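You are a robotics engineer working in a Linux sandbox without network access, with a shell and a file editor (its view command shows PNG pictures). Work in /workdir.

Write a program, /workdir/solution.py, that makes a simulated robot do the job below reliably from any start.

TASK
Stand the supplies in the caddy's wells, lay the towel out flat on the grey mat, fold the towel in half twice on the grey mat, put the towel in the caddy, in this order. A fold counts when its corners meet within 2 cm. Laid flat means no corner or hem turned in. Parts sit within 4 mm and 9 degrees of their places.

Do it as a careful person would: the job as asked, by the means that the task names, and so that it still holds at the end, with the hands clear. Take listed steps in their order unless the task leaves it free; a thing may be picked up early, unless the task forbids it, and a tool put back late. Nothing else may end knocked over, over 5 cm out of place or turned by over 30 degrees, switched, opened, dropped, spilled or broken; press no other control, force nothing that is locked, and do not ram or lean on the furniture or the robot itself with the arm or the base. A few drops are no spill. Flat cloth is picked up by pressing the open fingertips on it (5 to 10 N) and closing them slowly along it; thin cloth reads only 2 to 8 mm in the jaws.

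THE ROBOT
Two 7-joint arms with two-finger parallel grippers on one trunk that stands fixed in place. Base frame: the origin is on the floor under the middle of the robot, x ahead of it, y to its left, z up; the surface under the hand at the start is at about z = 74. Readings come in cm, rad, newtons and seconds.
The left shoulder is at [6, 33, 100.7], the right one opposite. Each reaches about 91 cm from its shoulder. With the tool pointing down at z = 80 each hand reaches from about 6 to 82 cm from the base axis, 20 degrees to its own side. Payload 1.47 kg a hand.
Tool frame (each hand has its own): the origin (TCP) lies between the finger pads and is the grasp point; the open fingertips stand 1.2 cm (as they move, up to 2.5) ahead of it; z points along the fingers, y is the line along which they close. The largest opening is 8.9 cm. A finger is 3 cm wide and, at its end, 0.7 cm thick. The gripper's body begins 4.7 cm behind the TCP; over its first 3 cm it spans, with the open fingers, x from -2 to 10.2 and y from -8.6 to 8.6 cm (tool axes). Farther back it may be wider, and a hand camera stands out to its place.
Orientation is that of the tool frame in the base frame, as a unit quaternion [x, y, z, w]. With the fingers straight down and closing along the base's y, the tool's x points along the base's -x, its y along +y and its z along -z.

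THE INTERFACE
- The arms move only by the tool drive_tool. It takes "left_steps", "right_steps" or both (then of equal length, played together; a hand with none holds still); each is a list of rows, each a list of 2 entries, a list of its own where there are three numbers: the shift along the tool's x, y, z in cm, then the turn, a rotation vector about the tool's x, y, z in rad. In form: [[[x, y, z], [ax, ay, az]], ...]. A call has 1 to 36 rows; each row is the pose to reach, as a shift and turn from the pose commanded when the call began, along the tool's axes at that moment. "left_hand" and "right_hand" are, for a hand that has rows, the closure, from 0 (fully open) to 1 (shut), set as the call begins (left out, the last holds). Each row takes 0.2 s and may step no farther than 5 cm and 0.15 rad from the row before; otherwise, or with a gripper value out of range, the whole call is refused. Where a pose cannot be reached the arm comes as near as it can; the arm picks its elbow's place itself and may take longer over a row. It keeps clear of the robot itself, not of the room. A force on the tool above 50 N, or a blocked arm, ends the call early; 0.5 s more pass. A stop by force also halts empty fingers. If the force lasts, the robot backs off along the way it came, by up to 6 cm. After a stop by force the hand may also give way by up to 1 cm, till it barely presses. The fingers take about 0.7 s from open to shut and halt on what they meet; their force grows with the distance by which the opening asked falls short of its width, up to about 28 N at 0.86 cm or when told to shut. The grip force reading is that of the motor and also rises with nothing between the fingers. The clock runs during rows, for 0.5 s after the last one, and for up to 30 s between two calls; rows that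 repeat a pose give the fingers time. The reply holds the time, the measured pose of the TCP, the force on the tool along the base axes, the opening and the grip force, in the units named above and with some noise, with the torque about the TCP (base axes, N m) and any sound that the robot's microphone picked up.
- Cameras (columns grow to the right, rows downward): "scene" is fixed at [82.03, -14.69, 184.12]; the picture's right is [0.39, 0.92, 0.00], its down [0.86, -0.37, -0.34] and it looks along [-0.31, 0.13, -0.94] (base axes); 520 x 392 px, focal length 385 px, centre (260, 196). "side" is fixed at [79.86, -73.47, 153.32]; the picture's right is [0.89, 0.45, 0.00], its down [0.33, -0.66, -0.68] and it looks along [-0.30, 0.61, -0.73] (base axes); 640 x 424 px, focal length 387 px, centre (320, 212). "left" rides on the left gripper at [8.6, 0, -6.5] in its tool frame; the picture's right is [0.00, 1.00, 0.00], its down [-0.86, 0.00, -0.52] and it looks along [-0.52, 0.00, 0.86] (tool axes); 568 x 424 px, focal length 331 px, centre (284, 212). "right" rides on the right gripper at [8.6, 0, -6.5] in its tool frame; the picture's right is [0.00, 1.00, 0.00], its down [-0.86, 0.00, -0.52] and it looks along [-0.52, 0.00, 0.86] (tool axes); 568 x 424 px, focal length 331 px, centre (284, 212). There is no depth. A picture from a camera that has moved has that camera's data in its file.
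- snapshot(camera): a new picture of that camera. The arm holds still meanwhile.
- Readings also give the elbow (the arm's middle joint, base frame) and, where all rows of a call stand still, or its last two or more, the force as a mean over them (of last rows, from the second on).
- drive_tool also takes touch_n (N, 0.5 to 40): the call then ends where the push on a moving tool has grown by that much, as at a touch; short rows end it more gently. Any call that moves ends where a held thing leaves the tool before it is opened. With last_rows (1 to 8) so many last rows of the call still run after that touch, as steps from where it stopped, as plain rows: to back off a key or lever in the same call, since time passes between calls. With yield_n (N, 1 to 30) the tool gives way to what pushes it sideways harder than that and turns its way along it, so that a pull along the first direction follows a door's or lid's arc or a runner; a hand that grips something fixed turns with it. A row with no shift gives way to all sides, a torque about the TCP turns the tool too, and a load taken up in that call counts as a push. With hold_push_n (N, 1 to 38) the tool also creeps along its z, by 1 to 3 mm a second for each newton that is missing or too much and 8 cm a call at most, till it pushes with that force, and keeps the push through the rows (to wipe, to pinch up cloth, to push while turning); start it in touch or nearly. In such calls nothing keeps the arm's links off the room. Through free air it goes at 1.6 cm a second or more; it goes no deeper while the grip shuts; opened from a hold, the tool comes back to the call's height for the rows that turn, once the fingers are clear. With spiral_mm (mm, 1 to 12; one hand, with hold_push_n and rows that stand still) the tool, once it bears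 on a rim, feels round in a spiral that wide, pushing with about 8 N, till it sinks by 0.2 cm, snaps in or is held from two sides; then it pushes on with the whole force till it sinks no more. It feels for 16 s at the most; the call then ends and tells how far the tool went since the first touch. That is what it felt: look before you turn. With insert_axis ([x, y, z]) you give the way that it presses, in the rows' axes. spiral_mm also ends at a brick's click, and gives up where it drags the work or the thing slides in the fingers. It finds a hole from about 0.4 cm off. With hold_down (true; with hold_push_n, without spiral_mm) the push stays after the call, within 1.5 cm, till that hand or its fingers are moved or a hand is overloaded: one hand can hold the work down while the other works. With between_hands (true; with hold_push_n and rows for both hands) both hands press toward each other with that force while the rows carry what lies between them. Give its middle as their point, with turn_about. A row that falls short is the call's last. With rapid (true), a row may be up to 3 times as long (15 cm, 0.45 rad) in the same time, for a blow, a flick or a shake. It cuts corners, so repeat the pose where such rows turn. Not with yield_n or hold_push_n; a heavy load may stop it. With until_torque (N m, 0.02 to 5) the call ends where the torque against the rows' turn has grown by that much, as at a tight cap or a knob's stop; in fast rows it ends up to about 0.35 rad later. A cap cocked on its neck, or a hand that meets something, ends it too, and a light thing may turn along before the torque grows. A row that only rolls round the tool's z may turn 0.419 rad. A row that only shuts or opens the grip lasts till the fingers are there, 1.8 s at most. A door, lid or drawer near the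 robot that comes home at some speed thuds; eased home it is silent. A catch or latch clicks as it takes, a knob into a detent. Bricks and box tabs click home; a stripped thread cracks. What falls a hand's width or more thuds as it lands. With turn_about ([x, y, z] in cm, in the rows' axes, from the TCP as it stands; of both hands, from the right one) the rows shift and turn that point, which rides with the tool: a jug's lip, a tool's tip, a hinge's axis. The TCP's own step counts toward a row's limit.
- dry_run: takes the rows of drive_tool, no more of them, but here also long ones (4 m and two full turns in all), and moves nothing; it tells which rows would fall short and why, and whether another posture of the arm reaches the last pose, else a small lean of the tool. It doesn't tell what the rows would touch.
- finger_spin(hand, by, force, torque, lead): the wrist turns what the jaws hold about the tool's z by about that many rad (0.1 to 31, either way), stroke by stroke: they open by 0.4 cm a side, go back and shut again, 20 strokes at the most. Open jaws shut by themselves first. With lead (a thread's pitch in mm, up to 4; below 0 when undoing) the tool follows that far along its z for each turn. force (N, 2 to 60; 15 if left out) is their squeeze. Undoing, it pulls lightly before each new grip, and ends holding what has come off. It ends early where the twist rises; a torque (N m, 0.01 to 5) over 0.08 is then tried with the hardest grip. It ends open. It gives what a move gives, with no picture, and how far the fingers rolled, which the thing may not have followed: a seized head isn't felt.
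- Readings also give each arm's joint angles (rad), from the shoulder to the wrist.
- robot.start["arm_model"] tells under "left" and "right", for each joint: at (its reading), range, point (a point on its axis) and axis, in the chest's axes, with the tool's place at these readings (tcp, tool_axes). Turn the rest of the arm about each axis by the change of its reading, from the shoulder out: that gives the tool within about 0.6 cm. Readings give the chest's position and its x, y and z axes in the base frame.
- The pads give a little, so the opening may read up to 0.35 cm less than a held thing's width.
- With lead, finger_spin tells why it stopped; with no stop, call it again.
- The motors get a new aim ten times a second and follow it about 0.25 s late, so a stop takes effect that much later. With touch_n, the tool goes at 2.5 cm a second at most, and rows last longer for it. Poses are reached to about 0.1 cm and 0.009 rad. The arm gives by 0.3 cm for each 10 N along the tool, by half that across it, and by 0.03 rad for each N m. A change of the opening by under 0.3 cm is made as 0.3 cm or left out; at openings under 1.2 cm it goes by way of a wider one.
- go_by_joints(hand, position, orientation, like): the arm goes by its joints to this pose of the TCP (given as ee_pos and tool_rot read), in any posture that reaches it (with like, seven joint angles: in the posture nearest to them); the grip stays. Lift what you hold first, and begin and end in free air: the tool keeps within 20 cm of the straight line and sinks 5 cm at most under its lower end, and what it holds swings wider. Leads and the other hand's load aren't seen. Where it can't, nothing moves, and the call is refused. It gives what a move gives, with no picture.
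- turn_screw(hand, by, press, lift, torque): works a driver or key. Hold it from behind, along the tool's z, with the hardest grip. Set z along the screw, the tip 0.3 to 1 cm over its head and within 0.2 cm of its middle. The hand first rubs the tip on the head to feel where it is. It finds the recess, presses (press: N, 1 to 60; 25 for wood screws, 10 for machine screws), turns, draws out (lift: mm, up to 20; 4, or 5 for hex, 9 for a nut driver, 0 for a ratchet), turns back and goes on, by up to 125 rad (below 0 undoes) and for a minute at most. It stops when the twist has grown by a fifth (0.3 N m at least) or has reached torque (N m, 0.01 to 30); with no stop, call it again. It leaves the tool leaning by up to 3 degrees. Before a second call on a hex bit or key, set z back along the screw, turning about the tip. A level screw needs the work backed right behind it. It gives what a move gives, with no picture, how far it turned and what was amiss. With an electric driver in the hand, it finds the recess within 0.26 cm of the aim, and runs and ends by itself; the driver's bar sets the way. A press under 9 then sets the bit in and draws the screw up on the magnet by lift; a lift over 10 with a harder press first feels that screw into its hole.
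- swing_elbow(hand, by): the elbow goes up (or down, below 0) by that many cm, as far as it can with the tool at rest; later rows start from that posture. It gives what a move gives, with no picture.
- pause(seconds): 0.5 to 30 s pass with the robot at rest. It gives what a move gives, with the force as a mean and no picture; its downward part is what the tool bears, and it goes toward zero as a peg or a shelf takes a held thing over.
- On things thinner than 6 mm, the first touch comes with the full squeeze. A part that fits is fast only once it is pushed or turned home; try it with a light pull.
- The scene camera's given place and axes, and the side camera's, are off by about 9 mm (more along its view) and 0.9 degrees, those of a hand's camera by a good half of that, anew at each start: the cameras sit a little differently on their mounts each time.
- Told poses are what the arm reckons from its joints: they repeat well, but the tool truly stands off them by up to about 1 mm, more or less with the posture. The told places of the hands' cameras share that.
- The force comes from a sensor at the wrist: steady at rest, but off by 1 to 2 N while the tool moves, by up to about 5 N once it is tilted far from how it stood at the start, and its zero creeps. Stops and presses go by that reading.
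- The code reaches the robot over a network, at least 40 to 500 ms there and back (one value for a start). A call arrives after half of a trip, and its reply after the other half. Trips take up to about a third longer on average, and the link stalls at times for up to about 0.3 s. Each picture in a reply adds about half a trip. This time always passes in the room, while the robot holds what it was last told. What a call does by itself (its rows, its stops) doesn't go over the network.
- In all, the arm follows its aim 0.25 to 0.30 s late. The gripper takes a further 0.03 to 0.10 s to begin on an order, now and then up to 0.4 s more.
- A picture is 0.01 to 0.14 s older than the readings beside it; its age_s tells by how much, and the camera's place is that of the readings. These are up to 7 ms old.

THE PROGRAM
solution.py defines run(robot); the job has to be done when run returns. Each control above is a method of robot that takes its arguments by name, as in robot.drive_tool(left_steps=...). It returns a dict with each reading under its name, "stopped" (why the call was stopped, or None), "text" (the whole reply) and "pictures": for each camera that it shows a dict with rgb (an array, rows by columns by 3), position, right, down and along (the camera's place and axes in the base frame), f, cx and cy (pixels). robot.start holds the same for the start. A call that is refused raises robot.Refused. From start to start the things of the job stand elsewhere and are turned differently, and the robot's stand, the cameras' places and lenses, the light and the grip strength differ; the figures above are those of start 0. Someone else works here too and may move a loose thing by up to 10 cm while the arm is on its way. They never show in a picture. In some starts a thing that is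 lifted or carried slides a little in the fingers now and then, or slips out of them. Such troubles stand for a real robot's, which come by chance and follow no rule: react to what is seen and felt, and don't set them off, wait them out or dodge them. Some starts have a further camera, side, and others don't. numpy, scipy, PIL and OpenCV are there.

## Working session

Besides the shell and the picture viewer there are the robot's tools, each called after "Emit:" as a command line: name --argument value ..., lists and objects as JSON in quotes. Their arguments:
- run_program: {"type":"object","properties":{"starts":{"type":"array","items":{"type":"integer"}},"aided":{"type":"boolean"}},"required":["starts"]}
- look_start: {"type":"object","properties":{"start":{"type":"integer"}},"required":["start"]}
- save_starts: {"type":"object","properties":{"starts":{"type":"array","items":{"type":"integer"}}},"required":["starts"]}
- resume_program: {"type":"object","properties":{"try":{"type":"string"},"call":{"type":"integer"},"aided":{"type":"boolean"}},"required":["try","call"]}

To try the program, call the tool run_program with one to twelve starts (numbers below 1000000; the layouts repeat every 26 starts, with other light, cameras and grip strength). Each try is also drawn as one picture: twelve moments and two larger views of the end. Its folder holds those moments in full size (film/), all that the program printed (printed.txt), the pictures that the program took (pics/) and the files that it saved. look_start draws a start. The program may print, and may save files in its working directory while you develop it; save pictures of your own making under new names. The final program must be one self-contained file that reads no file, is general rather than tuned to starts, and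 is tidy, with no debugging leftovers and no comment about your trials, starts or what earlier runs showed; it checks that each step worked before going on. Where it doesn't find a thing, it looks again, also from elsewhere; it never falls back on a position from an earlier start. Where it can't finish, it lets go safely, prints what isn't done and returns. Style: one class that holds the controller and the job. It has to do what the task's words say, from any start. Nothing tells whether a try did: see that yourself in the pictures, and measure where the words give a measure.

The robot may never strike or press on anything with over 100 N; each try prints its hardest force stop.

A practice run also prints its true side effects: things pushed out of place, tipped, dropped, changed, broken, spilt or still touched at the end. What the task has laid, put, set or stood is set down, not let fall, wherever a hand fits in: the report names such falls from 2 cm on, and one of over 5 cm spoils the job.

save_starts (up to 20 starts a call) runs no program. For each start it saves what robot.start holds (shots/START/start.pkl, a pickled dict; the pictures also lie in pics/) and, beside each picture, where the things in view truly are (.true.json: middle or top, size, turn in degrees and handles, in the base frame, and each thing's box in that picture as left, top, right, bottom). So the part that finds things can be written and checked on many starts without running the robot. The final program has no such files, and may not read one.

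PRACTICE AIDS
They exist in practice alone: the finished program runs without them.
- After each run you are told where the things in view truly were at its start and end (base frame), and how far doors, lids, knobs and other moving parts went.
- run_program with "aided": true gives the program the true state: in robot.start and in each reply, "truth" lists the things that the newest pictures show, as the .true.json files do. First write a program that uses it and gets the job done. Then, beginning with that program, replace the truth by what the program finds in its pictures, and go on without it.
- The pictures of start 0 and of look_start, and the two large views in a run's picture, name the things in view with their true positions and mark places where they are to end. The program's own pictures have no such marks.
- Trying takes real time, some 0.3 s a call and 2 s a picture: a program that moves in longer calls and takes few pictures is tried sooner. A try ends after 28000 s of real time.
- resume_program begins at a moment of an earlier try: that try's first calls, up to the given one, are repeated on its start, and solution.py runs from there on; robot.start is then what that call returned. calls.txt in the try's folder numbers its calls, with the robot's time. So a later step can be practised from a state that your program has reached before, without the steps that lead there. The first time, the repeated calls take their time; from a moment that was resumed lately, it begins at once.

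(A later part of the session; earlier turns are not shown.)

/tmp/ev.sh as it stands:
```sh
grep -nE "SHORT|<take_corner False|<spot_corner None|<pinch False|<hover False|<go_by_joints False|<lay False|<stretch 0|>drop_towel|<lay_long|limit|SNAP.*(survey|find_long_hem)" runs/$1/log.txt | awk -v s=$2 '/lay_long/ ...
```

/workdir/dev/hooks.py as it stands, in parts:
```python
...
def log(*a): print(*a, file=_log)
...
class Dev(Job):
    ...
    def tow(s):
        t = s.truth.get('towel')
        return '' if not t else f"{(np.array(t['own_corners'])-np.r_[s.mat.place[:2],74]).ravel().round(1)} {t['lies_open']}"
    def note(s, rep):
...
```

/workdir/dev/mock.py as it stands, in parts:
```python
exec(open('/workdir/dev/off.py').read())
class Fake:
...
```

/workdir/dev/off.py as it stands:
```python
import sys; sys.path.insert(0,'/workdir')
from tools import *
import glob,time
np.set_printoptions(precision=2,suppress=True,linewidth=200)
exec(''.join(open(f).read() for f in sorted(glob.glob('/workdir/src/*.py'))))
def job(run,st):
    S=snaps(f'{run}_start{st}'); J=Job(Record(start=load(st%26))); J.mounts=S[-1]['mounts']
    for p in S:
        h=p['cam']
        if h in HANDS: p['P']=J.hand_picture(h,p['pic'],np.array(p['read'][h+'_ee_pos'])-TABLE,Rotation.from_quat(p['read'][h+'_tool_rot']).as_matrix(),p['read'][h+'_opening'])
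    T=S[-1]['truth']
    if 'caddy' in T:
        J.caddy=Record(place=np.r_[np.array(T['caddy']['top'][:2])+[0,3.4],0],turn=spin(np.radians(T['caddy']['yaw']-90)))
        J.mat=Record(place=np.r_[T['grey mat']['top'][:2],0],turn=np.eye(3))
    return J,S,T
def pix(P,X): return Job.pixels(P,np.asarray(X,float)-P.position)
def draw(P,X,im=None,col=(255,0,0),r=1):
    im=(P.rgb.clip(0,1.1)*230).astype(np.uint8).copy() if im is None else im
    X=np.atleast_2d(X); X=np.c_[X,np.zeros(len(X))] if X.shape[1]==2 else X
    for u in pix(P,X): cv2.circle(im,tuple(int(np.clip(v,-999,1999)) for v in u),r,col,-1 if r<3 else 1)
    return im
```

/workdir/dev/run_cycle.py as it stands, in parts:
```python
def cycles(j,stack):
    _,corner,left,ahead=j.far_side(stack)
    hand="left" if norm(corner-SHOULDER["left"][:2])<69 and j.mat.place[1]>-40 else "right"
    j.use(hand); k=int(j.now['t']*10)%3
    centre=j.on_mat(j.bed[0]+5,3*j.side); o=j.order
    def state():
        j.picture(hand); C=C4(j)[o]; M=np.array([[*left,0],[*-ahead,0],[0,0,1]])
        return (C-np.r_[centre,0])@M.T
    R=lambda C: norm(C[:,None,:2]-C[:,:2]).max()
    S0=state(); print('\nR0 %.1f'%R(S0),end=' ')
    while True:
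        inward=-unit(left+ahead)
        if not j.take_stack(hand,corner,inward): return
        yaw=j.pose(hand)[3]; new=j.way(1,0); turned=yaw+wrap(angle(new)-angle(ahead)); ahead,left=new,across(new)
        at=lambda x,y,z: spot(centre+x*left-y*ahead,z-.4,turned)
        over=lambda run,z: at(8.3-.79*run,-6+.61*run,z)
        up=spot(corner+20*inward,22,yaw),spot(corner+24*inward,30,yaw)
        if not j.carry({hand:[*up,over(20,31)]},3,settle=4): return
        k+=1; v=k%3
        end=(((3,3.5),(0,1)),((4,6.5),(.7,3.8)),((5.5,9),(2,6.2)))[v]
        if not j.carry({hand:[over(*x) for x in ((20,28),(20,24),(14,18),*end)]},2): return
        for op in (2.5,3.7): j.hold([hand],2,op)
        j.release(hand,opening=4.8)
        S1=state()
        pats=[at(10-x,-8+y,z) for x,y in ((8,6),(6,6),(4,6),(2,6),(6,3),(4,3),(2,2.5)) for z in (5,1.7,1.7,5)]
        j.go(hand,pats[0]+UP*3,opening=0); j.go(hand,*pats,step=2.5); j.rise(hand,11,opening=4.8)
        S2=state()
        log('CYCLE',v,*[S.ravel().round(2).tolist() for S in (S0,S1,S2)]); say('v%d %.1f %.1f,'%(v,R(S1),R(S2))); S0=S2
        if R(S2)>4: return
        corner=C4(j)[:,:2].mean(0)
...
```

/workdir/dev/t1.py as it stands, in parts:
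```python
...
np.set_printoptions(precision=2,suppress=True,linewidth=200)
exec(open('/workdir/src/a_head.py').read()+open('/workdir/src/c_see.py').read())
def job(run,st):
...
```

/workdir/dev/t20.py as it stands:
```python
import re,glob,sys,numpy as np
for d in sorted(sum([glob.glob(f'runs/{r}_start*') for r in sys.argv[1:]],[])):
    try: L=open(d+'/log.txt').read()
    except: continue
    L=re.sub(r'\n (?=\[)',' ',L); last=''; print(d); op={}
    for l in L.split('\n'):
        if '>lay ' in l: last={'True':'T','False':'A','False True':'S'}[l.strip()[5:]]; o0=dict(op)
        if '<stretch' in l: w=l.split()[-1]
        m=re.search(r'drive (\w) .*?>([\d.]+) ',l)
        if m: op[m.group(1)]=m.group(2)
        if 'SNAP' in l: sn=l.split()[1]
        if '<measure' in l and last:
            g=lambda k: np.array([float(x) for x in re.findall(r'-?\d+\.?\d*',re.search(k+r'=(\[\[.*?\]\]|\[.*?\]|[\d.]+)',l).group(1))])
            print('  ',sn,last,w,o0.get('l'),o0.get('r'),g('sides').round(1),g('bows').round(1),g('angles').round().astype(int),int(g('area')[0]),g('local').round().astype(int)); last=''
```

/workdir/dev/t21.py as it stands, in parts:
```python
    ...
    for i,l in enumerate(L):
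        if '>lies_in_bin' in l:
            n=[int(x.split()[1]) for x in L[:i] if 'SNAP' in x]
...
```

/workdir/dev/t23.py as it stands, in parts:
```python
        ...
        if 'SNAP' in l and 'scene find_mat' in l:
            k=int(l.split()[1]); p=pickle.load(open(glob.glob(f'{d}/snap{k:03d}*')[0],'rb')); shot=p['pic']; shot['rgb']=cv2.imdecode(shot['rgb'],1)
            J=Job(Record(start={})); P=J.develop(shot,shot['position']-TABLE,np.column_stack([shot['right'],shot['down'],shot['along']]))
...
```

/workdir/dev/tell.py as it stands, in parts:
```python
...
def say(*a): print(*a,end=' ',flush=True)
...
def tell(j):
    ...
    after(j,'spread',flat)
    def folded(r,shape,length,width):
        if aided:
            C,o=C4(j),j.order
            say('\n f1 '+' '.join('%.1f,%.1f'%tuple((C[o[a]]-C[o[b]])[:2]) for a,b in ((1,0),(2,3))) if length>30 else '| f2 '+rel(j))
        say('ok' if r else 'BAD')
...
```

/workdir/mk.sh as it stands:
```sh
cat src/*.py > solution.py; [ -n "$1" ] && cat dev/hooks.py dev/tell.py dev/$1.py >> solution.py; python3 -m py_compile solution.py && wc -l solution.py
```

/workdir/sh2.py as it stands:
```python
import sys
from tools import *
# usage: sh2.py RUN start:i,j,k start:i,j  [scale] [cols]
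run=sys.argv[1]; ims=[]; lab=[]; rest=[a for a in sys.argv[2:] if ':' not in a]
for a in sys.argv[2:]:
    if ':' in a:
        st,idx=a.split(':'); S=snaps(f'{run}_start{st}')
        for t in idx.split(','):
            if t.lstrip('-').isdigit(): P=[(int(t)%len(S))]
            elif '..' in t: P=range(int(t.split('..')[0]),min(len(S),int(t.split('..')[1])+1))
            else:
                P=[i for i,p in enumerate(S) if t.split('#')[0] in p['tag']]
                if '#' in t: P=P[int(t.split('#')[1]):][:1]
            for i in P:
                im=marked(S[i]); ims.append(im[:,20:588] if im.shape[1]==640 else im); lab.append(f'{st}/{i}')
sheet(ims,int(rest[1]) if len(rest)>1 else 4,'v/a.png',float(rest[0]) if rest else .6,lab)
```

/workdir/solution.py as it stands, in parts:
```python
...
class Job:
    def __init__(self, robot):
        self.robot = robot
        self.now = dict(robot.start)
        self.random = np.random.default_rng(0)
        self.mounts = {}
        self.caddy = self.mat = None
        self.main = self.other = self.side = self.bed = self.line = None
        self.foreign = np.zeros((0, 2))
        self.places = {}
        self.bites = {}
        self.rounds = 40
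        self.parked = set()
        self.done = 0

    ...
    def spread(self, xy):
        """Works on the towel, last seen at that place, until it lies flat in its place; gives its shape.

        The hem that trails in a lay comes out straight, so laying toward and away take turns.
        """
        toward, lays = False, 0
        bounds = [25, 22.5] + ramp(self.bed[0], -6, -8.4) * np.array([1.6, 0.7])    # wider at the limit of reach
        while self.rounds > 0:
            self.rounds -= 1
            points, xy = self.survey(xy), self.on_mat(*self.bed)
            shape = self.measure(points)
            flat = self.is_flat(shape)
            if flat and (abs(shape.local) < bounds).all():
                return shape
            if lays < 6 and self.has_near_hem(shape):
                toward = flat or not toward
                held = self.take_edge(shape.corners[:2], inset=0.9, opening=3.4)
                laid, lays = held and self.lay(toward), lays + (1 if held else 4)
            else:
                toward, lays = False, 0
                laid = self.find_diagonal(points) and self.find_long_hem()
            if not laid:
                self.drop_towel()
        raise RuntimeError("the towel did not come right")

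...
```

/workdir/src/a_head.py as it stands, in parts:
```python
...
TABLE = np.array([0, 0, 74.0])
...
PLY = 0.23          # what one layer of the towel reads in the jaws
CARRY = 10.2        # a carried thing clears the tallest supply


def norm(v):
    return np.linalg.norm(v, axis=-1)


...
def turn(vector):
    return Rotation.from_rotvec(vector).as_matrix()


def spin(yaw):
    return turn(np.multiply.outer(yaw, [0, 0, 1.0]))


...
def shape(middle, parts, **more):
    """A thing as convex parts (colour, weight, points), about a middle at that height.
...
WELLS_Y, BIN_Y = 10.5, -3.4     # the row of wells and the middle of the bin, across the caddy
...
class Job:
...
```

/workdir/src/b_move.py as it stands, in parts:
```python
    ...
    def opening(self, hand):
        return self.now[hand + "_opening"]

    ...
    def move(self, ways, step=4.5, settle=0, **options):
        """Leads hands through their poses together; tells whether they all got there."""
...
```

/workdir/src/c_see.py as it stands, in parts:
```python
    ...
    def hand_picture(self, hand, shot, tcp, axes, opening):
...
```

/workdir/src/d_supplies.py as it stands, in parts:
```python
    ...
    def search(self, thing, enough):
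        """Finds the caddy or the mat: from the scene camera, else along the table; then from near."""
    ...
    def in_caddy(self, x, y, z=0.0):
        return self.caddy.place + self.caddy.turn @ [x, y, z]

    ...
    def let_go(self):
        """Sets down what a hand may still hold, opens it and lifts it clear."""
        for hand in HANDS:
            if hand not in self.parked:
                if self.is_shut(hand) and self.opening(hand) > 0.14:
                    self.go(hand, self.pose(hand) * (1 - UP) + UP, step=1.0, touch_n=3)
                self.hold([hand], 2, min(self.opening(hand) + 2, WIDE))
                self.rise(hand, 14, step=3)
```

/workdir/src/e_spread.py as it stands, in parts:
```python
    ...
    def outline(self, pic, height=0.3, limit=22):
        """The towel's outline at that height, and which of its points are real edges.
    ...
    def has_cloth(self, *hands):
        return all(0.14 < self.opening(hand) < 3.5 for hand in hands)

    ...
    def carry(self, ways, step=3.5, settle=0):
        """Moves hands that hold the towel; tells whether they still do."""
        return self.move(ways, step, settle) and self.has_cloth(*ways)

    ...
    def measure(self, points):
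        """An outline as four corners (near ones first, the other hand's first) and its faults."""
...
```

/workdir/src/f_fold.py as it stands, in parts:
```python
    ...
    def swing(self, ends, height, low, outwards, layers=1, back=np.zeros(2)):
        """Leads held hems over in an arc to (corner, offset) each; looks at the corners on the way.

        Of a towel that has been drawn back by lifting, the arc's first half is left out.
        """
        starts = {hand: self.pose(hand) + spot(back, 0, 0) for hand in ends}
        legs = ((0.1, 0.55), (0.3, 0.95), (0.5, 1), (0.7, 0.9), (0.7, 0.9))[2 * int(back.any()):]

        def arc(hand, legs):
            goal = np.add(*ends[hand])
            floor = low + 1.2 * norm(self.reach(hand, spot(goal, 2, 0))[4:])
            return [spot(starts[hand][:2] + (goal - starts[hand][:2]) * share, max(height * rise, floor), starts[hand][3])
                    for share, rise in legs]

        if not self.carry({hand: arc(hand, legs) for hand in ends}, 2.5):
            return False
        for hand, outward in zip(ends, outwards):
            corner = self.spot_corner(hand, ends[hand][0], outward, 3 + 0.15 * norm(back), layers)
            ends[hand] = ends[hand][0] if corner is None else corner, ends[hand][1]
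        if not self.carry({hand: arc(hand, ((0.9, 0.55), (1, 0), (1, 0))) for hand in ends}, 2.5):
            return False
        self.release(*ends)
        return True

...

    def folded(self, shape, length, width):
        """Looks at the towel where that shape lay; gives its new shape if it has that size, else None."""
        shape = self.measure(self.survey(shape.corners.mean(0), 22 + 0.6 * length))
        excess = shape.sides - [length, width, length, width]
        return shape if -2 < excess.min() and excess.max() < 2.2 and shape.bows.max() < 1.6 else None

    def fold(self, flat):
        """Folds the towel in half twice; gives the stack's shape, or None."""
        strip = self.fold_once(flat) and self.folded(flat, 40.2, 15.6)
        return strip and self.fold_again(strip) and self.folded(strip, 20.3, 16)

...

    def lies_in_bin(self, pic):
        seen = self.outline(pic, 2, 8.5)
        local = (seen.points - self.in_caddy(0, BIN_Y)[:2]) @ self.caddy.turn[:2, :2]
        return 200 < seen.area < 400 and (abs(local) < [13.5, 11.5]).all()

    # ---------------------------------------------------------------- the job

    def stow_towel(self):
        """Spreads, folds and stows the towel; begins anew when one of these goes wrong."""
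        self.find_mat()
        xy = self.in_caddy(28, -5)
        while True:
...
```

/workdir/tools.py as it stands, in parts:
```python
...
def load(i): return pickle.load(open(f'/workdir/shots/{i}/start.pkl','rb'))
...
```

```bash
cd /workdir && cat > dev/t24.py <<'E'
import re,glob,sys,numpy as np
np.set_printoptions(precision=1,suppress=True,linewidth=200)
num=lambda s: np.array([float(x) for x in re.findall(r'-?\d+\.?\d*',s)])
A,B=[],[]
for d in sorted(sum([glob.glob(f'runs/{r}_start*') for r in sys.argv[1:]],[])):
    L=re.sub(r'\n (?=\[)',' ',open(d+'/log.txt').read()); fold=False; flat=None
    for l in L.split('\n'):
        if '>folded' in l: fold=float(l.split()[-2])
        if 'SNAP' in l and '[' in l: C=num(l[l.index('['):l.index(']')]).reshape(4,3); k=l.split()[1]
        if '<measure' in l:
            g=lambda k: num(re.search(k+r'=(\[\[.*?\]\]|\[.*?\]|[\d.]+)',l).group(1))
            if not fold: flat=g('sides'); continue
            if fold>30:
                o=np.argsort(-C[:,1]); e=[]
                for p in (o[:2],o[2:]):
                    p=p[np.argsort(C[p,2])]; e.append(C[p[1],:2]-C[p[0],:2])
                if d.endswith(tuple(str(x) for x in range(200) if x%26 in (6,24,13,17))) and int(d.split('start')[1])%26 in (6,24,13,17): e=e[::-1]; 
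                A.append((max(map(np.linalg.norm,e)),d[5:].replace('_start',' '),k,np.ravel(e),g('sides')-[40.2,15.6]*2,flat-[39.6,31.3]*2,g('bows').max()))
            else: B.append((np.linalg.norm(C[:,None,:2]-C[:,:2],axis=-1).max(),d[5:].replace('_start',' '),k,g('sides')-[20.3,16]*2,g('bows')))
            fold=False
for X in (A,B):
    X.sort(key=lambda x:-x[0]); print(len(X))
    for x in X[:11]+X[11::6]: print('%.1f'%x[0],*x[1:])
print(np.percentile([a[4] for a in A],[5,50,95],axis=0)); print(np.percentile([a[3] for a in B],[5,50,95],axis=0))
E
python3 dev/t24.py 028 030 032 035
```

```text
57
2.2 035 129 60 [ 2.1 -0.6 -0.1  1.1] [ 0.2 -0.4 -1.6  0.5] [-1.2 -0.2 -0.2  0.2] 1.31
1.8 030 154 81 [0.9 1.6 0.1 0.7] [ 0.   0.2  0.5 -0.6] [-0.8  0.5  0.3 -0.3] 0.82
1.7 030 169 88 [ 0.7  1.6 -0.3  1.4] [ 0.5 -0.3  0.9 -0.5] [ 0.1  0.3 -0.6 -0.8] 0.45
1.6 032 46 29 [0.3 0.7 0.3 1.6] [0.3 0.  0.2 0.1] [-0.3 -0.7 -0.1 -0.1] 0.36
1.6 035 10 73 [-0.2  0.8  0.1  1.6] [ 0.2 -0.1  0.6 -0.4] [-0.2 -0.4 -0.5  0.3] 0.41
1.5 032 155 43 [0.5 0.7 0.3 1.5] [ 0.4 -0.6 -0.3 -0.1] [-0.4 -0.1 -0.5 -0. ] 0.53
1.5 028 112 57 [-0.6  0.4  0.6  1.4] [ 0.5 -0.3  0.6 -0.9] [-0.1 -0.2  0.4  0.2] 1.02
1.5 035 7 27 [-0.9  0.8  0.   1.5] [ 0.3  0.2  0.5 -0.9] [-0.2  0.1  0.1 -0.1] 0.89
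1.5 030 142 90 [ 0.2 -0.3 -0.5  1.4] [-0.4 -0.2 -0.4 -0. ] [-0.1  0.2 -0.4 -0.5] 0.43
1.5 035 3 76 [-0.2  1.4  0.4  1.4] [ 0.3 -0.2  1.2 -0.2] [ 0.1  0.5 -0.4  0. ] 0.5
1.4 030 136 92 [0.8 1.2 0.5 0.3] [ 0.2  0.4  0.1 -0.5] [-0.9  0.   0.3  0.1] 0.76
1.4 035 5 71 [-0.2  0.9 -0.8 -1.2] [ 0.5 -0.5  0.7 -0.5] [-0.1 -0.3 -0.5 -0.4] 0.84
1.3 030 150 64 [ 0.5  0.3 -0.6  1.2] [ 0.   0.  -0.   0.2] [-0.6 -0.1  0.   0.2] 0.4
1.3 028 115 90 [-0.7  0.4 -0.1  1.3] [-0.   0.2  0.1 -0.8] [ 0.  -0.2 -0.4 -0.2] 0.68
1.3 030 169 55 [-0.2  0.9 -0.6  1.1] [ 0.1 -0.5  0.   0.1] [ 0.1  0.1 -1.  -0.1] 0.51
1.2 028 116 70 [-0.3  0.8 -0.1  1.2] [ 0.2  0.   0.8 -0.3] [-0.1 -0.3 -0.1 -0. ] 0.31
1.1 035 7 52 [ 0.3  0.  -0.2  1.1] [-0.   0.2 -0.2 -0.3] [-0.2  0.1 -0.3 -0.2] 0.34
1.0 028 116 102 [-0.3  0.2 -0.7  0.7] [ 0.2 -0.1 -0.1 -0. ] [ 0.3  0.1 -0.4 -0.2] 0.47
0.6 030 154 54 [ 0.   0.6 -0.4  0.5] [ 0.1 -0.2 -0.4 -0. ] [ 0.  -0.2 -0.6 -0.1] 0.49
69
3.8 032 46 35 [-0.5  0.2  1.8 -0.3] [0.3 0.9 0.4 0.3]
3.7 032 46 34 [-0.6  0.1  1.6 -0.3] [0.1 0.9 0.4 0.3]
2.6 035 129 66 [-0.5 -0.1 -0.2  0.2] [0.4 0.4 0.3 0.5]
2.5 028 128 98 [-0.9 -0.6  0.8 -0.1] [0.2 0.8 0.9 0.5]
2.5 035 129 65 [-0.6  0.2 -0.3  0.3] [0.3 0.4 0.2 0.5]
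2.3 035 129 64 [-0.5 -0.2 -0.6  0.1] [0.5 0.1 0.5 0.5]
2.1 032 20 34 [-0.4  0.1  0.2  0.9] [0.5 0.3 0.4 0.5]
2.0 032 20 36 [-0.8 -0.   0.2  0.6] [0.3 0.2 0.4 0.5]
1.9 028 115 93 [ 0.5  0.2  0.1 -0.8] [0.4 0.4 0.6 0.4]
1.8 035 11 28 [-0.5  0.2  1.  -0.2] [0.5 0.3 1.1 0.3]
1.8 028 122 69 [ 0.5  0.3  0.1 -0.2] [0.2 0.4 0.8 0.9]
1.8 032 46 32 [-0.8  0.4  0.6  0.1] [0.5 0.3 0.5 0.2]
1.7 030 150 67 [-0.7  0.   0.3  0.5] [0.4 0.2 0.6 0.8]
1.6 030 142 68 [-0.4 -0.1  0.4 -0.2] [0.2 0.4 0.8 0.4]
1.6 028 122 96 [-0.5  0.4 -0.5  0.6] [0.4 0.6 0.6 0.9]
1.5 030 154 84 [-0.5  0.2  0.5 -0.1] [0.5 0.5 0.4 0.4]
1.4 035 25 72 [-0.7 -0.   0.2 -0.2] [0.5 0.3 0.3 0.3]
1.3 035 0 67 [-0.7  0.2  0.8  0.6] [0.6 0.5 0.6 0.8]
1.3 035 10 77 [0.4 0.4 0.1 0.4] [0.2 0.6 0.5 0.7]
1.1 028 127 59 [-0.   0.2  0.7  0.2] [0.2 0.5 0.5 0.4]
0.9 032 155 47 [-0.9 -0.2 -0.1  0.1] [0.2 0.3 0.2 0.9]
[[-0.4 -0.4 -0.6 -0.7]
 [ 0.   0.   0.1 -0.2]
 [ 0.5  0.3  0.9  0.2]]
[[-0.9 -0.2 -0.2 -0.8]
 [-0.4  0.1  0.6 -0.1]
 [ 1.   0.5  1.4  0.6]]
```

```bash
cd /workdir && python3 dev/t20.py 035 | awk '/start(25|103|129)$/{c=1;print;next} /runs/{c=0} c' | cut -c1-170; sh /tmp/ev.sh 035_start25 60 | grep -v SNAP | head -20; echo; sh /tmp/ev.sh 035_start103 70 | grep -v SNAP | head -20; awk '/>fold_once/{c++} c==1' runs/035_start25/log.txt | head -60 | grep -vE "^ \[" | cut -c1-170 | tail -42
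```

```text
runs/035_start103
   20 S 32.12 0.39 0.28 [35.2 23.7 33.1 20.9] [2.  0.5 2.2 3.6] [ 68  95  99 160] 838 [-21  21 -23 -14   0 -16   0  17]
   37 S 32.80 0.37 0.28 [39.3 31.2 39.  27.8] [2.6 0.3 0.2 0.5] [115  92  96  93] 1225 [-23  21 -25 -18   6 -17   5  22]
   41 T 36.85 0.44 0.32 [39.6 31.3 38.8 26.2] [1.4 0.4 0.9 0.9] [110  83  99 122] 1185 [-24  21 -24 -19   7 -14   2  24]
   44 A 36.24 0.44 0.28 [40.4 28.  38.  26.3] [2.8 0.9 0.9 0.2] [112  90  91  97] 1107 [-14  24 -23 -16   5 -18  12  19]
   48 T 35.04 0.69 0.53 [39.6 27.7 39.3 26. ] [2.6 0.7 0.5 0.6] [94 70 96 99] 1014 [-27  21 -29 -18  -1 -17  -1  22]
   55 S 32.42 0.39 0.28 [43.4 19.9 38.1  0.5] [4.2 2.5 1.7 0. ] [ 53 103 120  50] 487 [  0  19 -17 -21   3 -19   0  19]
runs/035_start129
   19 S 33.68 0.63 0.26 [29.6 26.8 39.4 21.2] [1.9 1.4 0.6 2.1] [104  95  92  99] 839 [-14  17 -20 -12   7 -17   6  23]
   26 S 33.37 0.33 0.43 [39.5 23.3 40.7 27.7] [0.5 0.7 0.6 0.8] [ 99 100  89 102] 1031 [-23  18 -18 -21   5 -20   5  21]
   30 T 36.80 0.4 0.26 [39.1 31.1 39.5 29.9] [0.4 0.3 0.9 0.7] [ 97  91 103 104] 1224 [-25  21 -23 -18   8 -16   5  24]
   34 A 36.93 0.36 0.33 [39.6 31.  39.  31.4] [1.  0.2 0.6 0.4] [97 99 89 94] 1239 [-22  23 -24 -16   7 -18   9  21]
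   39 T 35.75 0.43 0.33 [38.6 30.7 39.4 29.4] [2.4 0.6 1.1 0.2] [91 86 98 98] 1160 [-27  20 -23 -18   7 -15   2  24]
   42 A 34.52 0.4 0.26 [35.3 25.1 38.9 22.6] [1.8 0.6 1.5 0.9] [69 98 83 93] 898 [-19  20 -22 -15   3 -17   4  22]
   50 S 35.74 0.49 0.33 [39.3 25.2 40.  26.2] [0.3 0.7 0.4 0.4] [ 98  97 103  93] 1026 [-20  22 -20 -17   6 -18   6  22]
   54 T 35.86 0.36 0.26 [38.4 31.1 39.4 31.5] [1.1 0.2 0.9 0.6] [ 98  99  99 101] 1232 [-26  20 -24 -18   7 -17   5  22]
runs/035_start25
   20 S 35.30 0.39 0.27 [39.1 26.2 40.6 24.8] [0.4 0.8 0.7 0.4] [100 101  95 104] 1025 [-17  23 -19 -16   7 -18   8  22]
   23 T 36.38 0.27 0.33 [11.9 22.5 12.8 26.6] [0.7 3.1 0.8 1.8] [116 135 138  77] 312 [-16  -4 -16 -16   6 -13  10   0]
   31 S 35.38 0.45 0.27 [39.3 31.6 39.3 22.1] [1.8 0.4 0.9 3.6] [102  96  92  61] 1084 [-15  22 -23 -16   9 -18   7  21]
   35 T 36.48 0.39 0.33 [38.7 31.  40.  30.3] [0.5 0.4 0.9 0.6] [99 91 91 95] 1219 [-25  21 -23 -18   8 -16   6  23]
   39 T 36.92 0.39 0.27 [38.6 31.2 39.8 30.3] [0.5 0.2 0.9 0.7] [98 91 95 97] 1225 [-24  21 -23 -17   8 -17   6  23]
   53 S 33.14 0.39 0.24 [39.2 31.6 36.2 24.6] [1.1 1.2 1.1 1. ] [ 98  97  98 132] 1119 [-18  21 -21 -18  10 -18   7  18]
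   57 T 37.07 0.27 0.33 [38.4 31.4 39.3 30.6] [0.8 0.3 0.9 0.9] [96 87 96 97] 1220 [-25  21 -23 -18   8 -16   5  23]
   61 T 36.68 0.33 0.33 [39.1 31.  39.4 30.8] [0.4 0.1 0.9 0.4] [100  95  98 102] 1239 [-23  22 -23 -17   8 -17   8  22]
100: <lay_long True
262: <lay False
263: >drop_towel
296: <pinch False
318: <lay_long True
480:SHORT {'left': ([ 26.45, -39.92, 11.32, 1.57, 0.1 , -0.27]), 'right': ([ 26.3 , -75.44, 10.91, 1.57, 0.01, -0. ])} ['left hand row 5 (row 5: the arm would meet the other arm; short by 1.7 cm and 0.0 rad)']
483:SHORT {'left': ([ 26.44, -39.93, 30. , 1.57, 0.1 , -0.27])} ['left hand row 1 (row 1: the arm would meet the other arm; short by 4.0 cm and 0.0 rad)']
628:>drop_towel
671: <lay_long True
694: <lay_long True

99: <lay_long True
130: <pinch False
248: <lay_long True
271: <lay_long True
293: <lay_long True
315: <go_by_joints False
317:SHORT {'left': ([ 31.06, -41.55, 8.33, 2.03, 0.33, -0.44])} ['left hand row 21 (row 21: the arm would meet the other arm; short by 1.1 cm and 0.017 rad)']
319:SHORT {'left': ([ 30.35, -31.9 , 22. , 2.23, 0.29, -0.4 ])} ['left hand row 3 (row 3: the arm would meet the other arm; short by 2.6 cm and 0.0 rad)']
321: <go_by_joints False
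322: <hover False
323: <take_corner False
325: >drop_towel
330:SHORT {'left': ([ 30.38, -31.87, 30. , 2.22, 0.29, -0.4 ])} ['left hand row 1 (row 1: the arm would meet the other arm; short by 1.6 cm and 0.0 rad)']
370: <lay_long True
702: <lay_long True
837: <lay_long True
901: >drop_towel
940: <lay_long True
962: <lay_long True
    drive l n=5 t=496 o=None>3.03 [ 29.79 -39.66   0.58   1.61   0.11  -0.22] F [-1.3  3.5  6.7] q [ 1.3  1.1  0.   0.9 -0.1  0.8 -0.2] hold_push_n 
    drive l n=2 t=498 o=0>0.27 [ 29.77 -39.85   0.54   1.61   0.11  -0.22] F [-1.9  1.5  6.7] q [ 1.3  1.1  0.   0.9 -0.1  0.8 -0.2] hold_push_n 
    drive l n=2 t=499 o=None>0.24 [ 29.57 -38.88   2.11   1.6    0.1   -0.19] F [-0.3 -0.2 -1.2] q [ 1.3  1.1  0.   1.  -0.1  0.9 -0.2] 
  <pinch True
 <take_corner True
 >take_corner right [ 30.53 -76.42] [1.   0.03] [-0.03  1.  ]
  >hover right [ 30.58 -74.81   7.52   1.6    0.1    0.  ] 3.00
    drive r n=16 t=502 o=3.00>2.97 [ 30.78 -74.73   7.45   1.6    0.11   0.01] F [-0.4  0.5 -0.5] q [-1.   0.2 -0.1  2.2  0.2  0.7  0.3] 
  <hover True
  >spot_corner right [ 30.53 -76.42] [-0.68 -0.73] 4.00 1
    SNAP 41 right take_corner/spot_corner wall=1439 [-23.8 -17.3   0.4   7.8 -16.4   0.8   5.8  23.2   0.7 -24.2  22.1   2.1] 0.99
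  <spot_corner [ 29.91 -76.16]
  >pinch right [ 30.66 -74.54   0.52   1.6    0.1    0.  ] 3.00 None
    drive r n=3 t=506 o=3.00>2.97 [ 30.58 -74.6    1.     1.6    0.1    0.  ] F [-0.1  0.7 -0.2] q [-1.1  0.3  0.   2.2  0.2  0.5  0.3] touch_n 
    drive r n=5 t=507 o=None>3.0 [ 30.7  -74.64   0.17   1.6    0.09   0.  ] F [-2.6  2.8  9.1] q [-1.1  0.4 -0.   2.2  0.2  0.5  0.3] hold_push_n 
    drive r n=2 t=509 o=0>0.48 [ 30.77 -74.98   0.63   1.6    0.1   -0.01] F [-0.5 -2.1  7.9] q [-1.1  0.4 -0.   2.2  0.2  0.5  0.3] hold_push_n 
    drive r n=1 t=510 o=None>0.27 [ 30.38 -74.12   1.82   1.61   0.1    0.01] F [-0.1  0.  -0.1] q [-1.1  0.3 -0.   2.2  0.2  0.6  0.3] 
  <pinch True
 <take_corner True
  drive l n=5 t=511 o=None>0.24 [ 29.6  -38.92  12.9    1.6    0.12  -0.23] F [ 0.2 -0.6 -0.4] q [ 1.2  0.9  0.1  1.  -0.1  1.  -0.2] 
  drive r n=5 t=511 o=None>0.27 [ 30.37 -74.15  12.66   1.61   0.09   0.01] F [-0.1  0.7 -0.6] q [-1.   0.1 -0.   2.2  0.1  0.8  0.4] 
  drive l n=9 t=514 o=None>0.21 [ 43.27 -37.85   6.29   1.6    0.2   -0.38] F [ 0.2 -0.5 -0.5] q [ 1.   1.   0.1  1.  -0.1  0.7 -0.4] 
  drive r n=9 t=514 o=None>0.27 [ 44.67 -73.98   6.24   1.6    0.    -0.  ] F [-0.1  0.5 -0.1] q [-0.8  0.5  0.   1.8 -0.   0.8  0.7] 
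 >spot_corner left [ 53.08 -36.33] [0.67 0.75] 3.97 1
   SNAP 42 left swing/spot_corner wall=1474 [ -8.9 -16.6   5.8   2.2 -17.    0.8   2.3  22.3   0.7 -10.5  23.1   5.8] 0.65
 <spot_corner [ 56.25 -36.54]
 >spot_corner right [ 55.33 -76.06] [ 0.75 -0.67] 3.97 1
   SNAP 43 right swing/spot_corner wall=1476 [ -9.  -16.6   5.7   2.2 -17.    0.8   2.3  22.3   0.7 -10.4  23.1   5.8] 0.65
 <spot_corner [ 56.19 -75.57]
  drive l n=7 t=516 o=None>0.12 [ 55.13 -37.32   3.19   1.6    0.5   -0.73] F [ 0.3 -0.6 -1.4] q [ 0.9  1.2  0.   1.1 -0.2 -0.  -0.4] 
  drive r n=7 t=516 o=None>0.27 [ 54.25 -73.29   2.01   1.6    0.    -0.  ] F [-0.5  0.4  0.2] q [-0.7  0.7  0.   1.5 -0.   0.9  0.9] 
<fold_once False
>drop_towel
  drive l n=2 t=517 o=3.00>3.03 [ 55.12 -37.33   3.18   1.61   0.51  -0.72] F [ 0.4 -0.4 -1.4] q [ 0.9  1.2  0.   1.1 -0.2 -0.  -0.4] 
  drive l n=5 t=519 o=None>3.03 [ 55.12 -37.3   13.19   1.61   0.51  -0.73] F [ 0.5 -0.3 -1.3] q [ 0.9  1.   0.   1.2 -0.2  0.1 -0.4] 
  drive r n=2 t=520 o=3.00>2.97 [ 54.24 -73.31   2.     1.6    0.    -0.  ] F [-0.2  0.4  0. ] q [-0.7  0.7  0.   1.5 -0.   0.9  0.9] 
  drive r n=5 t=522 o=None>2.97 [ 54.29 -73.25  11.92   1.6    0.    -0.  ] F [ 0.   0.3 -0.7] q [-0.7  0.6  0.   1.4 -0.   1.1  0.9] 
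<drop_towel None
>spread [ 45.31 -57.25]
  drive l n=4 t=523 o=None>3.03 [ 55.02 -37.29  29.82   1.61   0.53  -0.74] F [ 0.6 -0.7 -1.9] q [ 0.9  0.8  0.1  1.1 -0.2  0.4 -0.5] 
 >go_by_joints left [25.   57.   36.    4.04  0.    0.  ]
 <go_by_joints True
```

```bash
cd /workdir && cat runs/03[025]_*/log.txt | grep -oE "drive . n=[0-9]+ t=[0-9]+ o=(None|0)>[0-9.-]+" | sed 's/.*>//' | awk '$1<0.25{h[sprintf("%.2f",$1)]++} END{for(k in h) print k,h[k]}' | sort -n | tr '\n' ';'; echo; python3 - <<'E'
exec(open('/workdir/dev/t24.py').read().replace("sys.argv[1:]","['028','030','032','035']").split("for X in (A,B)")[0])
print(sorted(round(a[4].min(),1) for a in A)[:5],sorted(round(a[4].max(),1) for a in A)[-5:],sorted(round(a[3].min(),1) for a in B)[:8],sorted(round(a[3].max(),1) for a in B)[-8:],sorted(round(a[4].max(),1) for a in B)[-5:])
E
grep -B3 -A6 -m1 "<folded None" runs/035_start7/log.txt | cut -c1-220; python3 sh2.py 035 7:30 11:84..88 0.6 3; grep -n "SNAP" runs/035_start11/log.txt | tail -12 | cut -c1-150
```

```text
0.00 343;0.04 2;0.08 4;0.12 3;0.13 1;0.16 1;0.19 2;0.20 16;0.21 15;0.22 3;0.23 140;0.24 301;
[np.float64(-1.6), np.float64(-0.9), np.float64(-0.9), np.float64(-0.8), np.float64(-0.8)] [np.float64(0.8), np.float64(0.8), np.float64(0.9), np.float64(1.0), np.float64(1.2)] [np.float64(-2.1), np.float64(-1.7), np.float64(-1.6), np.float64(-1.2), np.float64(-1.1), np.float64(-0.9), np.float64(-0.9), np.float64(-0.9)] [np.float64(1.2), np.float64(1.3), np.float64(1.3), np.float64(1.4), np.float64(1.4), np.float64(1.5), np.float64(1.6), np.float64(1.8)] [np.float64(1.1), np.float64(1.1), np.float64(1.2), np.float64(1.2), np.float64(1.6)]
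 [-0.53  1.95]
 [15.25  0.67]
 [14.88 21.98]]}
<folded None
>drop_towel
<drop_towel None
>spread [ 47.08 -23.72]
  drive r n=9 t=312 o=8.90>8.88 [ 44.22 -27.04  38.14   3.14   0.39   0.09] F [-0.7 -0.1  0. ] q [ 0.3 -0.6 -0.1  2.2 -0.1  1.1  0.2] 
  SNAP 32 right spread/survey wall=726 [14.5 21.3  1.5 14.7 20.1  2.1 14.5 20.6  0.3 13.7 21.4  0.9] 0.27
 >measure array(492, 2)
992:  SNAP 78 right folded/survey wall=2400 [ 14.6  20.5   1.3  14.4  19.6   0.4  14.8 -19.6   0.3  15.1 -18.8   0.9] 0.52
1020:    SNAP 79 right take_corner/spot_corner wall=2404 [ 14.6  20.5   1.3  14.4  19.6   0.4  14.8 -19.6   0.3  15.1 -18.8   0.9] 0.52
1033:   SNAP 80 right swing/spot_corner wall=2442 [14.6 20.6  1.3 14.4 19.6  0.4 13.9  7.2  9.5 14.7  8.3 10. ] 0.31
1047:  SNAP 81 right folded/survey wall=2460 [14.6 21.   1.  14.4 20.   0.3 13.7 19.7  2.3 14.5 20.8  1.6] 0.27
1080: SNAP 82 left cycles/state wall=2465 [14.6 21.   1.  14.4 20.   0.3 13.7 19.7  2.3 14.5 20.8  1.6] 0.27
1086: SNAP 83 left take/take_stack wall=2470 [14.6 21.   1.  14.4 20.   0.3 13.7 19.7  2.3 14.5 20.8  1.6] 0.27
1094: SNAP 84 left <lambda>/shows_loose_layer wall=2526 [10.6 17.4  8.6 10.7 17.2  7.  10.6 16.6 11.5 10.7 17.4  9.3] 0.2
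1101: SNAP 85 left cycles/state wall=2602 [ 8.7 12.3  0.3  4.7 15.   0.3  8.7 12.3  1.5  9.  12.4  0.9] 0.23
1106: SNAP 86 left cycles/state wall=2646 [ 8.7 13.5  0.3  4.4 15.1  0.3  9.3 13.1  1.3  9.1 13.5  0.8] 0.25
1115:  SNAP 87 right spread/survey wall=2656 [ 8.7 13.5  0.3  4.4 15.1  0.3  9.3 13.1  1.3  9.1 13.5  0.8] 0.25
1131:      SNAP 88 right take_corner/spot_corner wall=2659 [ 8.7 13.5  0.3  4.4 15.1  0.3  9.3 13.1  1.3  9.1 13.5  0.8] 0.25
1148:   SNAP 89 right find_diagonal/survey wall=2754 [-0.6 -5.4  0.3  1.1 -3.6  1.  -2.9 -3.1  0.3 -2.4 -4.5  0.3] 0.25
```

```bash
cd /workdir && python3 - <<'E'
exec(open('/workdir/dev/t24.py').read().replace("sys.argv[1:]","['028','030','032','035']").split("for X in (A,B)")[0])
for b in B:
    if b[3].min()<-1 or b[4].max()>1.3: print(b)
E
python3 sh2.py 035 7:31 11:82..85 0.6 3
```

```text
(np.float64(1.5811388300841898), '030 131', '100', array([ 0.2,  0.3,  1.2, -1.2]), array([0.3, 0.5, 1.2, 0.4]))
(np.float64(1.746424919657297), '035 15', '83', array([ 1.3,  0.2,  1.4, -1.7]), array([0.5, 0.2, 0.8, 0.6]))
(np.float64(1.6401219466856702), '035 7', '31', array([ 1. , -0.2,  1. , -2.1]), array([1.6, 0.5, 0.7, 0.7]))
(np.float64(1.4035668847618221), '035 7', '55', array([-1.6,  0.6,  0.6,  0.2]), array([0.7, 0.7, 0.7, 0.4]))
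(np.float64(1.204159457879229), '035 9', '31', array([-1.1,  0.8,  0.3, -0.4]), array([0.5, 1.1, 0.6, 0.4]))
```

View /workdir/v/a.png

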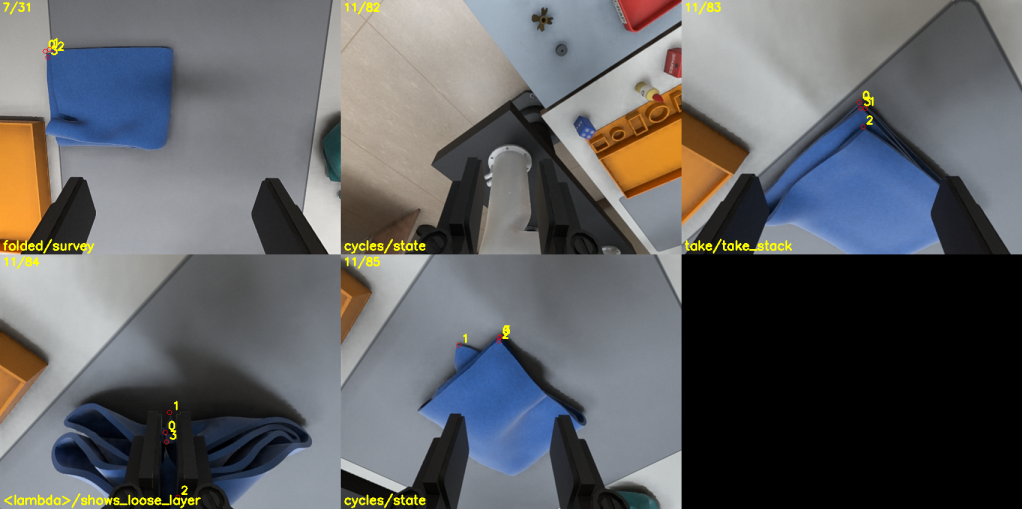

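```bash
cd /workdir && cat > dev/t25.py <<'E'
exec(open('/workdir/dev/off.py').read())
import pickle
rows=[]
for d in sorted(sum([glob.glob(f'runs/{r}_start*') for r in sys.argv[1:]],[])):
    L=open(d+'/log.txt').read().split('\n')
    for i,l in enumerate(L):
        if '>lies_in_bin' in l:
            k=[int(x.split()[1]) for x in L[:i] if 'SNAP' in x][-1]
            p=pickle.load(open(glob.glob(f'{d}/snap{k:03d}*')[0],'rb')); h=p['cam']; p['pic']['rgb']=cv2.imdecode(p['pic']['rgb'],1); T=p['truth']
            J=Job(Record(start={})); J.mounts=p['mounts']; tcp=np.array(p['read'][h+'_ee_pos'])-TABLE; ax=Rotation.from_quat(p['read'][h+'_tool_rot']).as_matrix()
            P=J.hand_picture(h,p['pic'],tcp,ax,p['read'][h+'_opening'])
            J.caddy=Record(place=np.r_[np.array(T['caddy']['top'][:2])+[0,3.4],0],turn=spin(np.radians(T['caddy']['yaw']-90)))
            J.mat=Record(place=J.in_caddy(0,BIN_Y),axes=np.eye(2))
            s=J.outline(P,2,8.5); pts=s.points.astype(np.float32); hull=cv2.convexHull(pts)
            dep=np.array([cv2.pointPolygonTest(hull,q.tolist(),True) for q in pts]); loc=pts-J.in_caddy(0,BIN_Y)[:2]
            near=norm(loc-[10,-8])<7
            C=np.array(T['towel']['own_corners']); R=norm(C[:,None,:2]-C[:,:2]).max(); m=J.measure(s.points)
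            rows.append((R,d[5:].replace('_start',' '),'%.1f %.1f'%(dep.max(),dep[near].max()),m.sides.round(1),m.bows.round(1),m.angles.round(),int(m.area)))
for r in sorted(rows,key=lambda r:-r[0]): print('%.1f'%r[0],*r[1:])
E
python3 dev/t25.py 028 030 032
```

```text
15.1 028 127 0.8 0.6 [15.8 19.5 13.9 19.1] [1.8 0.5 0.5 0.6] [ 94. 114.  92.  95.] 293
3.4 032 46 0.7 0.6 [16.7 15.9 14.3 18. ] [1.  0.7 0.9 0.9] [ 98. 115. 104. 105.] 286
3.2 030 131 2.4 2.4 [16.2 15.7 13.2 18.6] [0.7 0.6 1.8 1.1] [ 98. 103.  83. 100.] 257
2.6 032 20 1.0 1.0 [15.8 15.5 13.7 18.3] [0.7 0.4 0.6 0.9] [ 92. 105.  95. 100.] 258
2.5 030 154 1.4 1.4 [15.8 14.6 14.8 17.6] [0.5 0.3 1.  1.8] [ 98. 107.  78. 103.] 259
2.5 028 143 1.7 1.7 [16.4 15.9 13.5 18.6] [0.6 0.6 1.5 1.4] [ 91. 105. 100.  97.] 264
2.2 032 155 1.0 1.0 [16.1 14.  14.8 18.4] [0.9 0.8 0.5 0.8] [ 96. 112.  90.  92.] 255
2.1 028 116 1.1 1.1 [16.9 13.5 14.2 18.6] [0.9 0.3 0.9 0.7] [ 96. 112.  81. 102.] 246
2.1 028 119 0.8 0.8 [16.  15.3 14.8 18.1] [0.8 0.3 0.9 0.7] [ 94. 106.  98. 106.] 271
2.0 028 127 1.8 1.8 [16.2 15.2 13.2 17.7] [0.9 0.5 1.5 1.4] [ 99. 105. 100.  98.] 247
2.0 028 128 1.2 1.2 [15.8 15.4 14.1 18.8] [1.  0.7 1.  0.5] [ 89. 109.  81.  91.] 250
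1.9 030 150 1.2 1.2 [16.9 14.5 15.4 17.6] [1.3 0.4 0.6 0.2] [103. 111. 106.  90.] 269
1.9 028 108 0.4 0.4 [16.4 15.2 14.9 18.8] [0.9 0.2 0.2 0.7] [ 98. 110.  93. 100.] 279
1.9 030 134 1.3 0.7 [16.6 14.8 13.9 18.6] [0.8 1.  0.4 0.9] [ 95. 111. 115. 100.] 269
1.8 032 72 1.1 0.8 [15.7 16.2 13.8 17.6] [0.6 0.7 0.4 0.9] [100.  98. 100.  98.] 259
1.5 028 120 0.6 0.6 [16.7 13.5 14.7 18.1] [0.8 0.3 0.3 0.6] [ 95. 113.  80.  99.] 248
1.5 030 136 0.6 0.6 [16.1 13.7 14.9 17.6] [0.7 0.5 0.3 2. ] [104. 108.  72. 103.] 255
1.5 028 115 1.0 1.0 [16.  15.7 15.6 17.8] [0.7 0.7 1.3 0.8] [ 91. 103. 107. 111.] 273
1.4 030 176 1.3 0.7 [14.9 13.  14.5 17.9] [1.2 1.1 0.3 1.5] [116. 100.  96. 100.] 243
1.4 028 112 0.9 0.5 [16.1 14.3 15.5 17.6] [1.1 0.5 0.9 0.6] [101. 108.  86.  89.] 263
1.3 030 144 0.9 0.9 [15.9 15.5 14.  17.8] [0.9 0.4 0.6 1. ] [101. 106.  88.  93.] 260
1.2 030 131 1.0 0.5 [16.7 14.2 14.  18.8] [0.8 0.7 0.4 1.1] [ 91. 104.  99. 108.] 267
1.2 030 169 0.6 0.6 [15.5 17.6 14.6 19.1] [0.6 0.3 0.5 1.1] [101.  99.  79.  95.] 285
1.2 028 128 0.9 0.8 [15.7 16.7 14.9 17.4] [0.7 0.6 0.8 0.5] [ 90. 100.  90. 108.] 265
1.1 028 120 0.8 0.5 [16.7 13.6 13.8 17.8] [1.2 0.5 0.7 0.7] [ 97. 108.  87. 113.] 250
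1.0 030 136 0.5 0.5 [15.8 15.8 14.8 18.3] [0.5 0.4 0.5 1. ] [ 96. 100.  85. 103.] 271
1.0 030 154 2.0 0.6 [15.9 15.9 11.9 15.9] [1.3 0.5 1.  1.9] [114. 104.  92.  95.] 230
1.0 030 169 0.7 0.7 [16.4 15.4 13.7 18.2] [0.9 0.4 0.8 1.4] [101.  99.  90. 121.] 275
1.0 030 142 1.0 1.0 [16.  16.3 14.6 17.2] [0.6 0.9 1.5 1. ] [104.  98.  87. 101.] 271
0.8 030 142 0.5 0.5 [15.9 14.4 13.6 17.7] [0.3 0.2 0.5 1.5] [ 95. 106.  85. 112.] 248
0.8 030 147 0.6 0.6 [16.3 15.9 14.2 18.3] [0.7 0.3 1.  0.6] [ 92. 105.  86. 101.] 273
0.7 028 122 0.8 0.6 [16.6 15.9 14.8 18.4] [0.7 0.3 0.4 0.8] [ 97. 101.  91. 102.] 280
0.7 028 115 0.7 0.7 [17.3 12.7 14.1 17.4] [0.6 0.5 0.5 1.1] [100. 112.  89. 108.] 240
0.6 028 122 0.7 0.7 [16.1 14.6 14.  19.4] [0.7 0.5 0.3 1.4] [102. 106.  91. 118.] 272
```

```bash
cd /workdir && python3 - <<'E'
def sub(f,a,b):
    s=open(f).read(); assert s.count(a)==1,(f,a,s.count(a)); open(f,'w').write(s.replace(a,b))
a,d,e,f='src/a_head.py','src/d_supplies.py','src/e_spread.py','src/f_fold.py'
sub(e,'all(0.14 < self.opening(hand) < 3.5','all(0.1 < self.opening(hand) < 3.5')
sub(d,'self.opening(hand) > 0.14','self.opening(hand) > 0.1')
sub(e,'np.array([1.6, 0.7])','np.array([1.6, 1.1])')
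sub(f,'''        if not self.carry({hand: arc(hand, ((0.9, 0.55), (1, 0), (1, 0))) for hand in ends}, 2.5):''','''        if not self.move({hand: arc(hand, ((0.9, 0.55), (1, 0), (1, 0))) for hand in ends}, 2.5):''')
sub(f,'def folded(self, shape, length, width):','def folded(self, shape, length, width, short=2.3):')
sub(f,'if -2 < excess.min() and excess.max() < 2.2 and shape.bows.max() < 1.6','if -short < excess.min() and excess.max() < 2 and shape.bows.max() < 1.7')
sub(f,'self.folded(flat, 40.2, 15.6)','self.folded(flat, 40.2, 15.6, 1.3)')
s=open(f).read(); i=s.index('    def lies_in_bin'); j=s.index('    # ---------------------------------------------------------------- the job')
open(f,'w').write(s[:i]+'''    def lies_in_bin(self, pic):
        """Whether the stack lies neatly in the bin; a corner that has strayed notches its outline."""
        seen = self.outline(pic, 2, 8.5)
        local = np.float32((seen.points - self.in_caddy(0, BIN_Y)[:2]) @ self.caddy.turn[:2, :2])
        hull, corner = cv2.convexHull(local), local[norm(local - [10, -8]) < 7]
        notch = max((cv2.pointPolygonTest(hull, point, True) for point in corner.tolist()), default=0)
        self.stowings += 1
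        neat = notch < 0.55 + 0.4 * self.stowings or self.rounds < ROUNDS / 2
        return neat and 200 < seen.area < 400 and (abs(local) < [13.5, 11.5]).all()

'''+s[j:])
sub(a,'        self.rounds = 40\n','        self.rounds = ROUNDS\n        self.stowings = 0\n')
sub(a,'''CARRY = 10.2        # a carried thing clears the tallest supply
''','''CARRY = 10.2        # a carried thing clears the tallest supply
ROUNDS = 44         # so often at most is the towel worked on to spread it
''')
sub('dev/tell.py','def folded(r,shape,length,width):','def folded(r,shape,length,width,*a):')
E
cat > dev/run_log.py <<'E'
def run(robot):
    j=Dev(robot); tell(j); j.cap=1650
    try: j.run()
    except TimeUp: say('TIME')
    print({n:j.notes.count(n) for n in set(j.notes)})
E
python3 dev/mock.py 2>&1 | tail -24 | cut -c1-100 | tr '\n' ';'; sh mk.sh run_log; python3 - <<'E'
exec(open('/workdir/dev/t25.py').read().replace("sys.argv[1:]","['030']").replace("rows.append((R,","J.rounds=40; rows.append((R,J.lies_in_bin(P),").replace("*r[1:])","*r[1:4],end=' | ')"))
E
```

```text
left True [ 55.23 -38.37   7.     3.93   0.    -0.  ];release at [ 18.56 -15.95   1.75   3.93   0.    -0.  ] -0.8334092478275252;left True [ 55.54 -38.08   7.     3.93  -0.     0.  ];release at [ 8.3  -6.    1.    2.36  0.   -0.  ] 0.96061621387986;stow False;True;out True;release at [ 0.24 -0.06  4.    3.52 -0.    0.  ] -0.0;['spares case', 'cell tester', 'receiver battery', 'grease pot', 'shaft oiler'] 339.7999999999998;start 25 [-8.4  1.7];heap True;[ 39.93 -42.2 ] [ 0.6 -0.8] [0.8 0.6];diag True;hem False;hem False;smooth [39.61 31.19 39.57 31.16];f1 True;f2 True;[20.17 15.82 20.23 15.91];stow False;True;out True;release at [ 0.19 -0.04  4.    3.35 -0.    0.  ] -0.0;['spares case', 'cell tester', 'receiver battery',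 'grease pot', 'shaft oiler'] 325.39999999999986;1493 solution.py
3.2 False 030 131 2.4 2.4 | 2.5 False 030 154 1.4 1.4 | 1.9 False 030 150 1.2 1.2 | 1.9 True 030 134 1.3 0.7 | 1.5 True 030 136 0.6 0.6 | 1.4 True 030 176 1.3 0.7 | 1.3 True 030 144 0.9 0.9 | 1.2 True 030 131 1.0 0.5 | 1.2 True 030 169 0.6 0.6 | 1.0 True 030 136 0.5 0.5 | 1.0 True 030 154 2.0 0.6 | 1.0 True 030 169 0.7 0.7 | 1.0 False 030 142 1.0 1.0 | 0.8 True 030 142 0.5 0.5 | 0.8 True 030 147 0.6 0.6 | 
```

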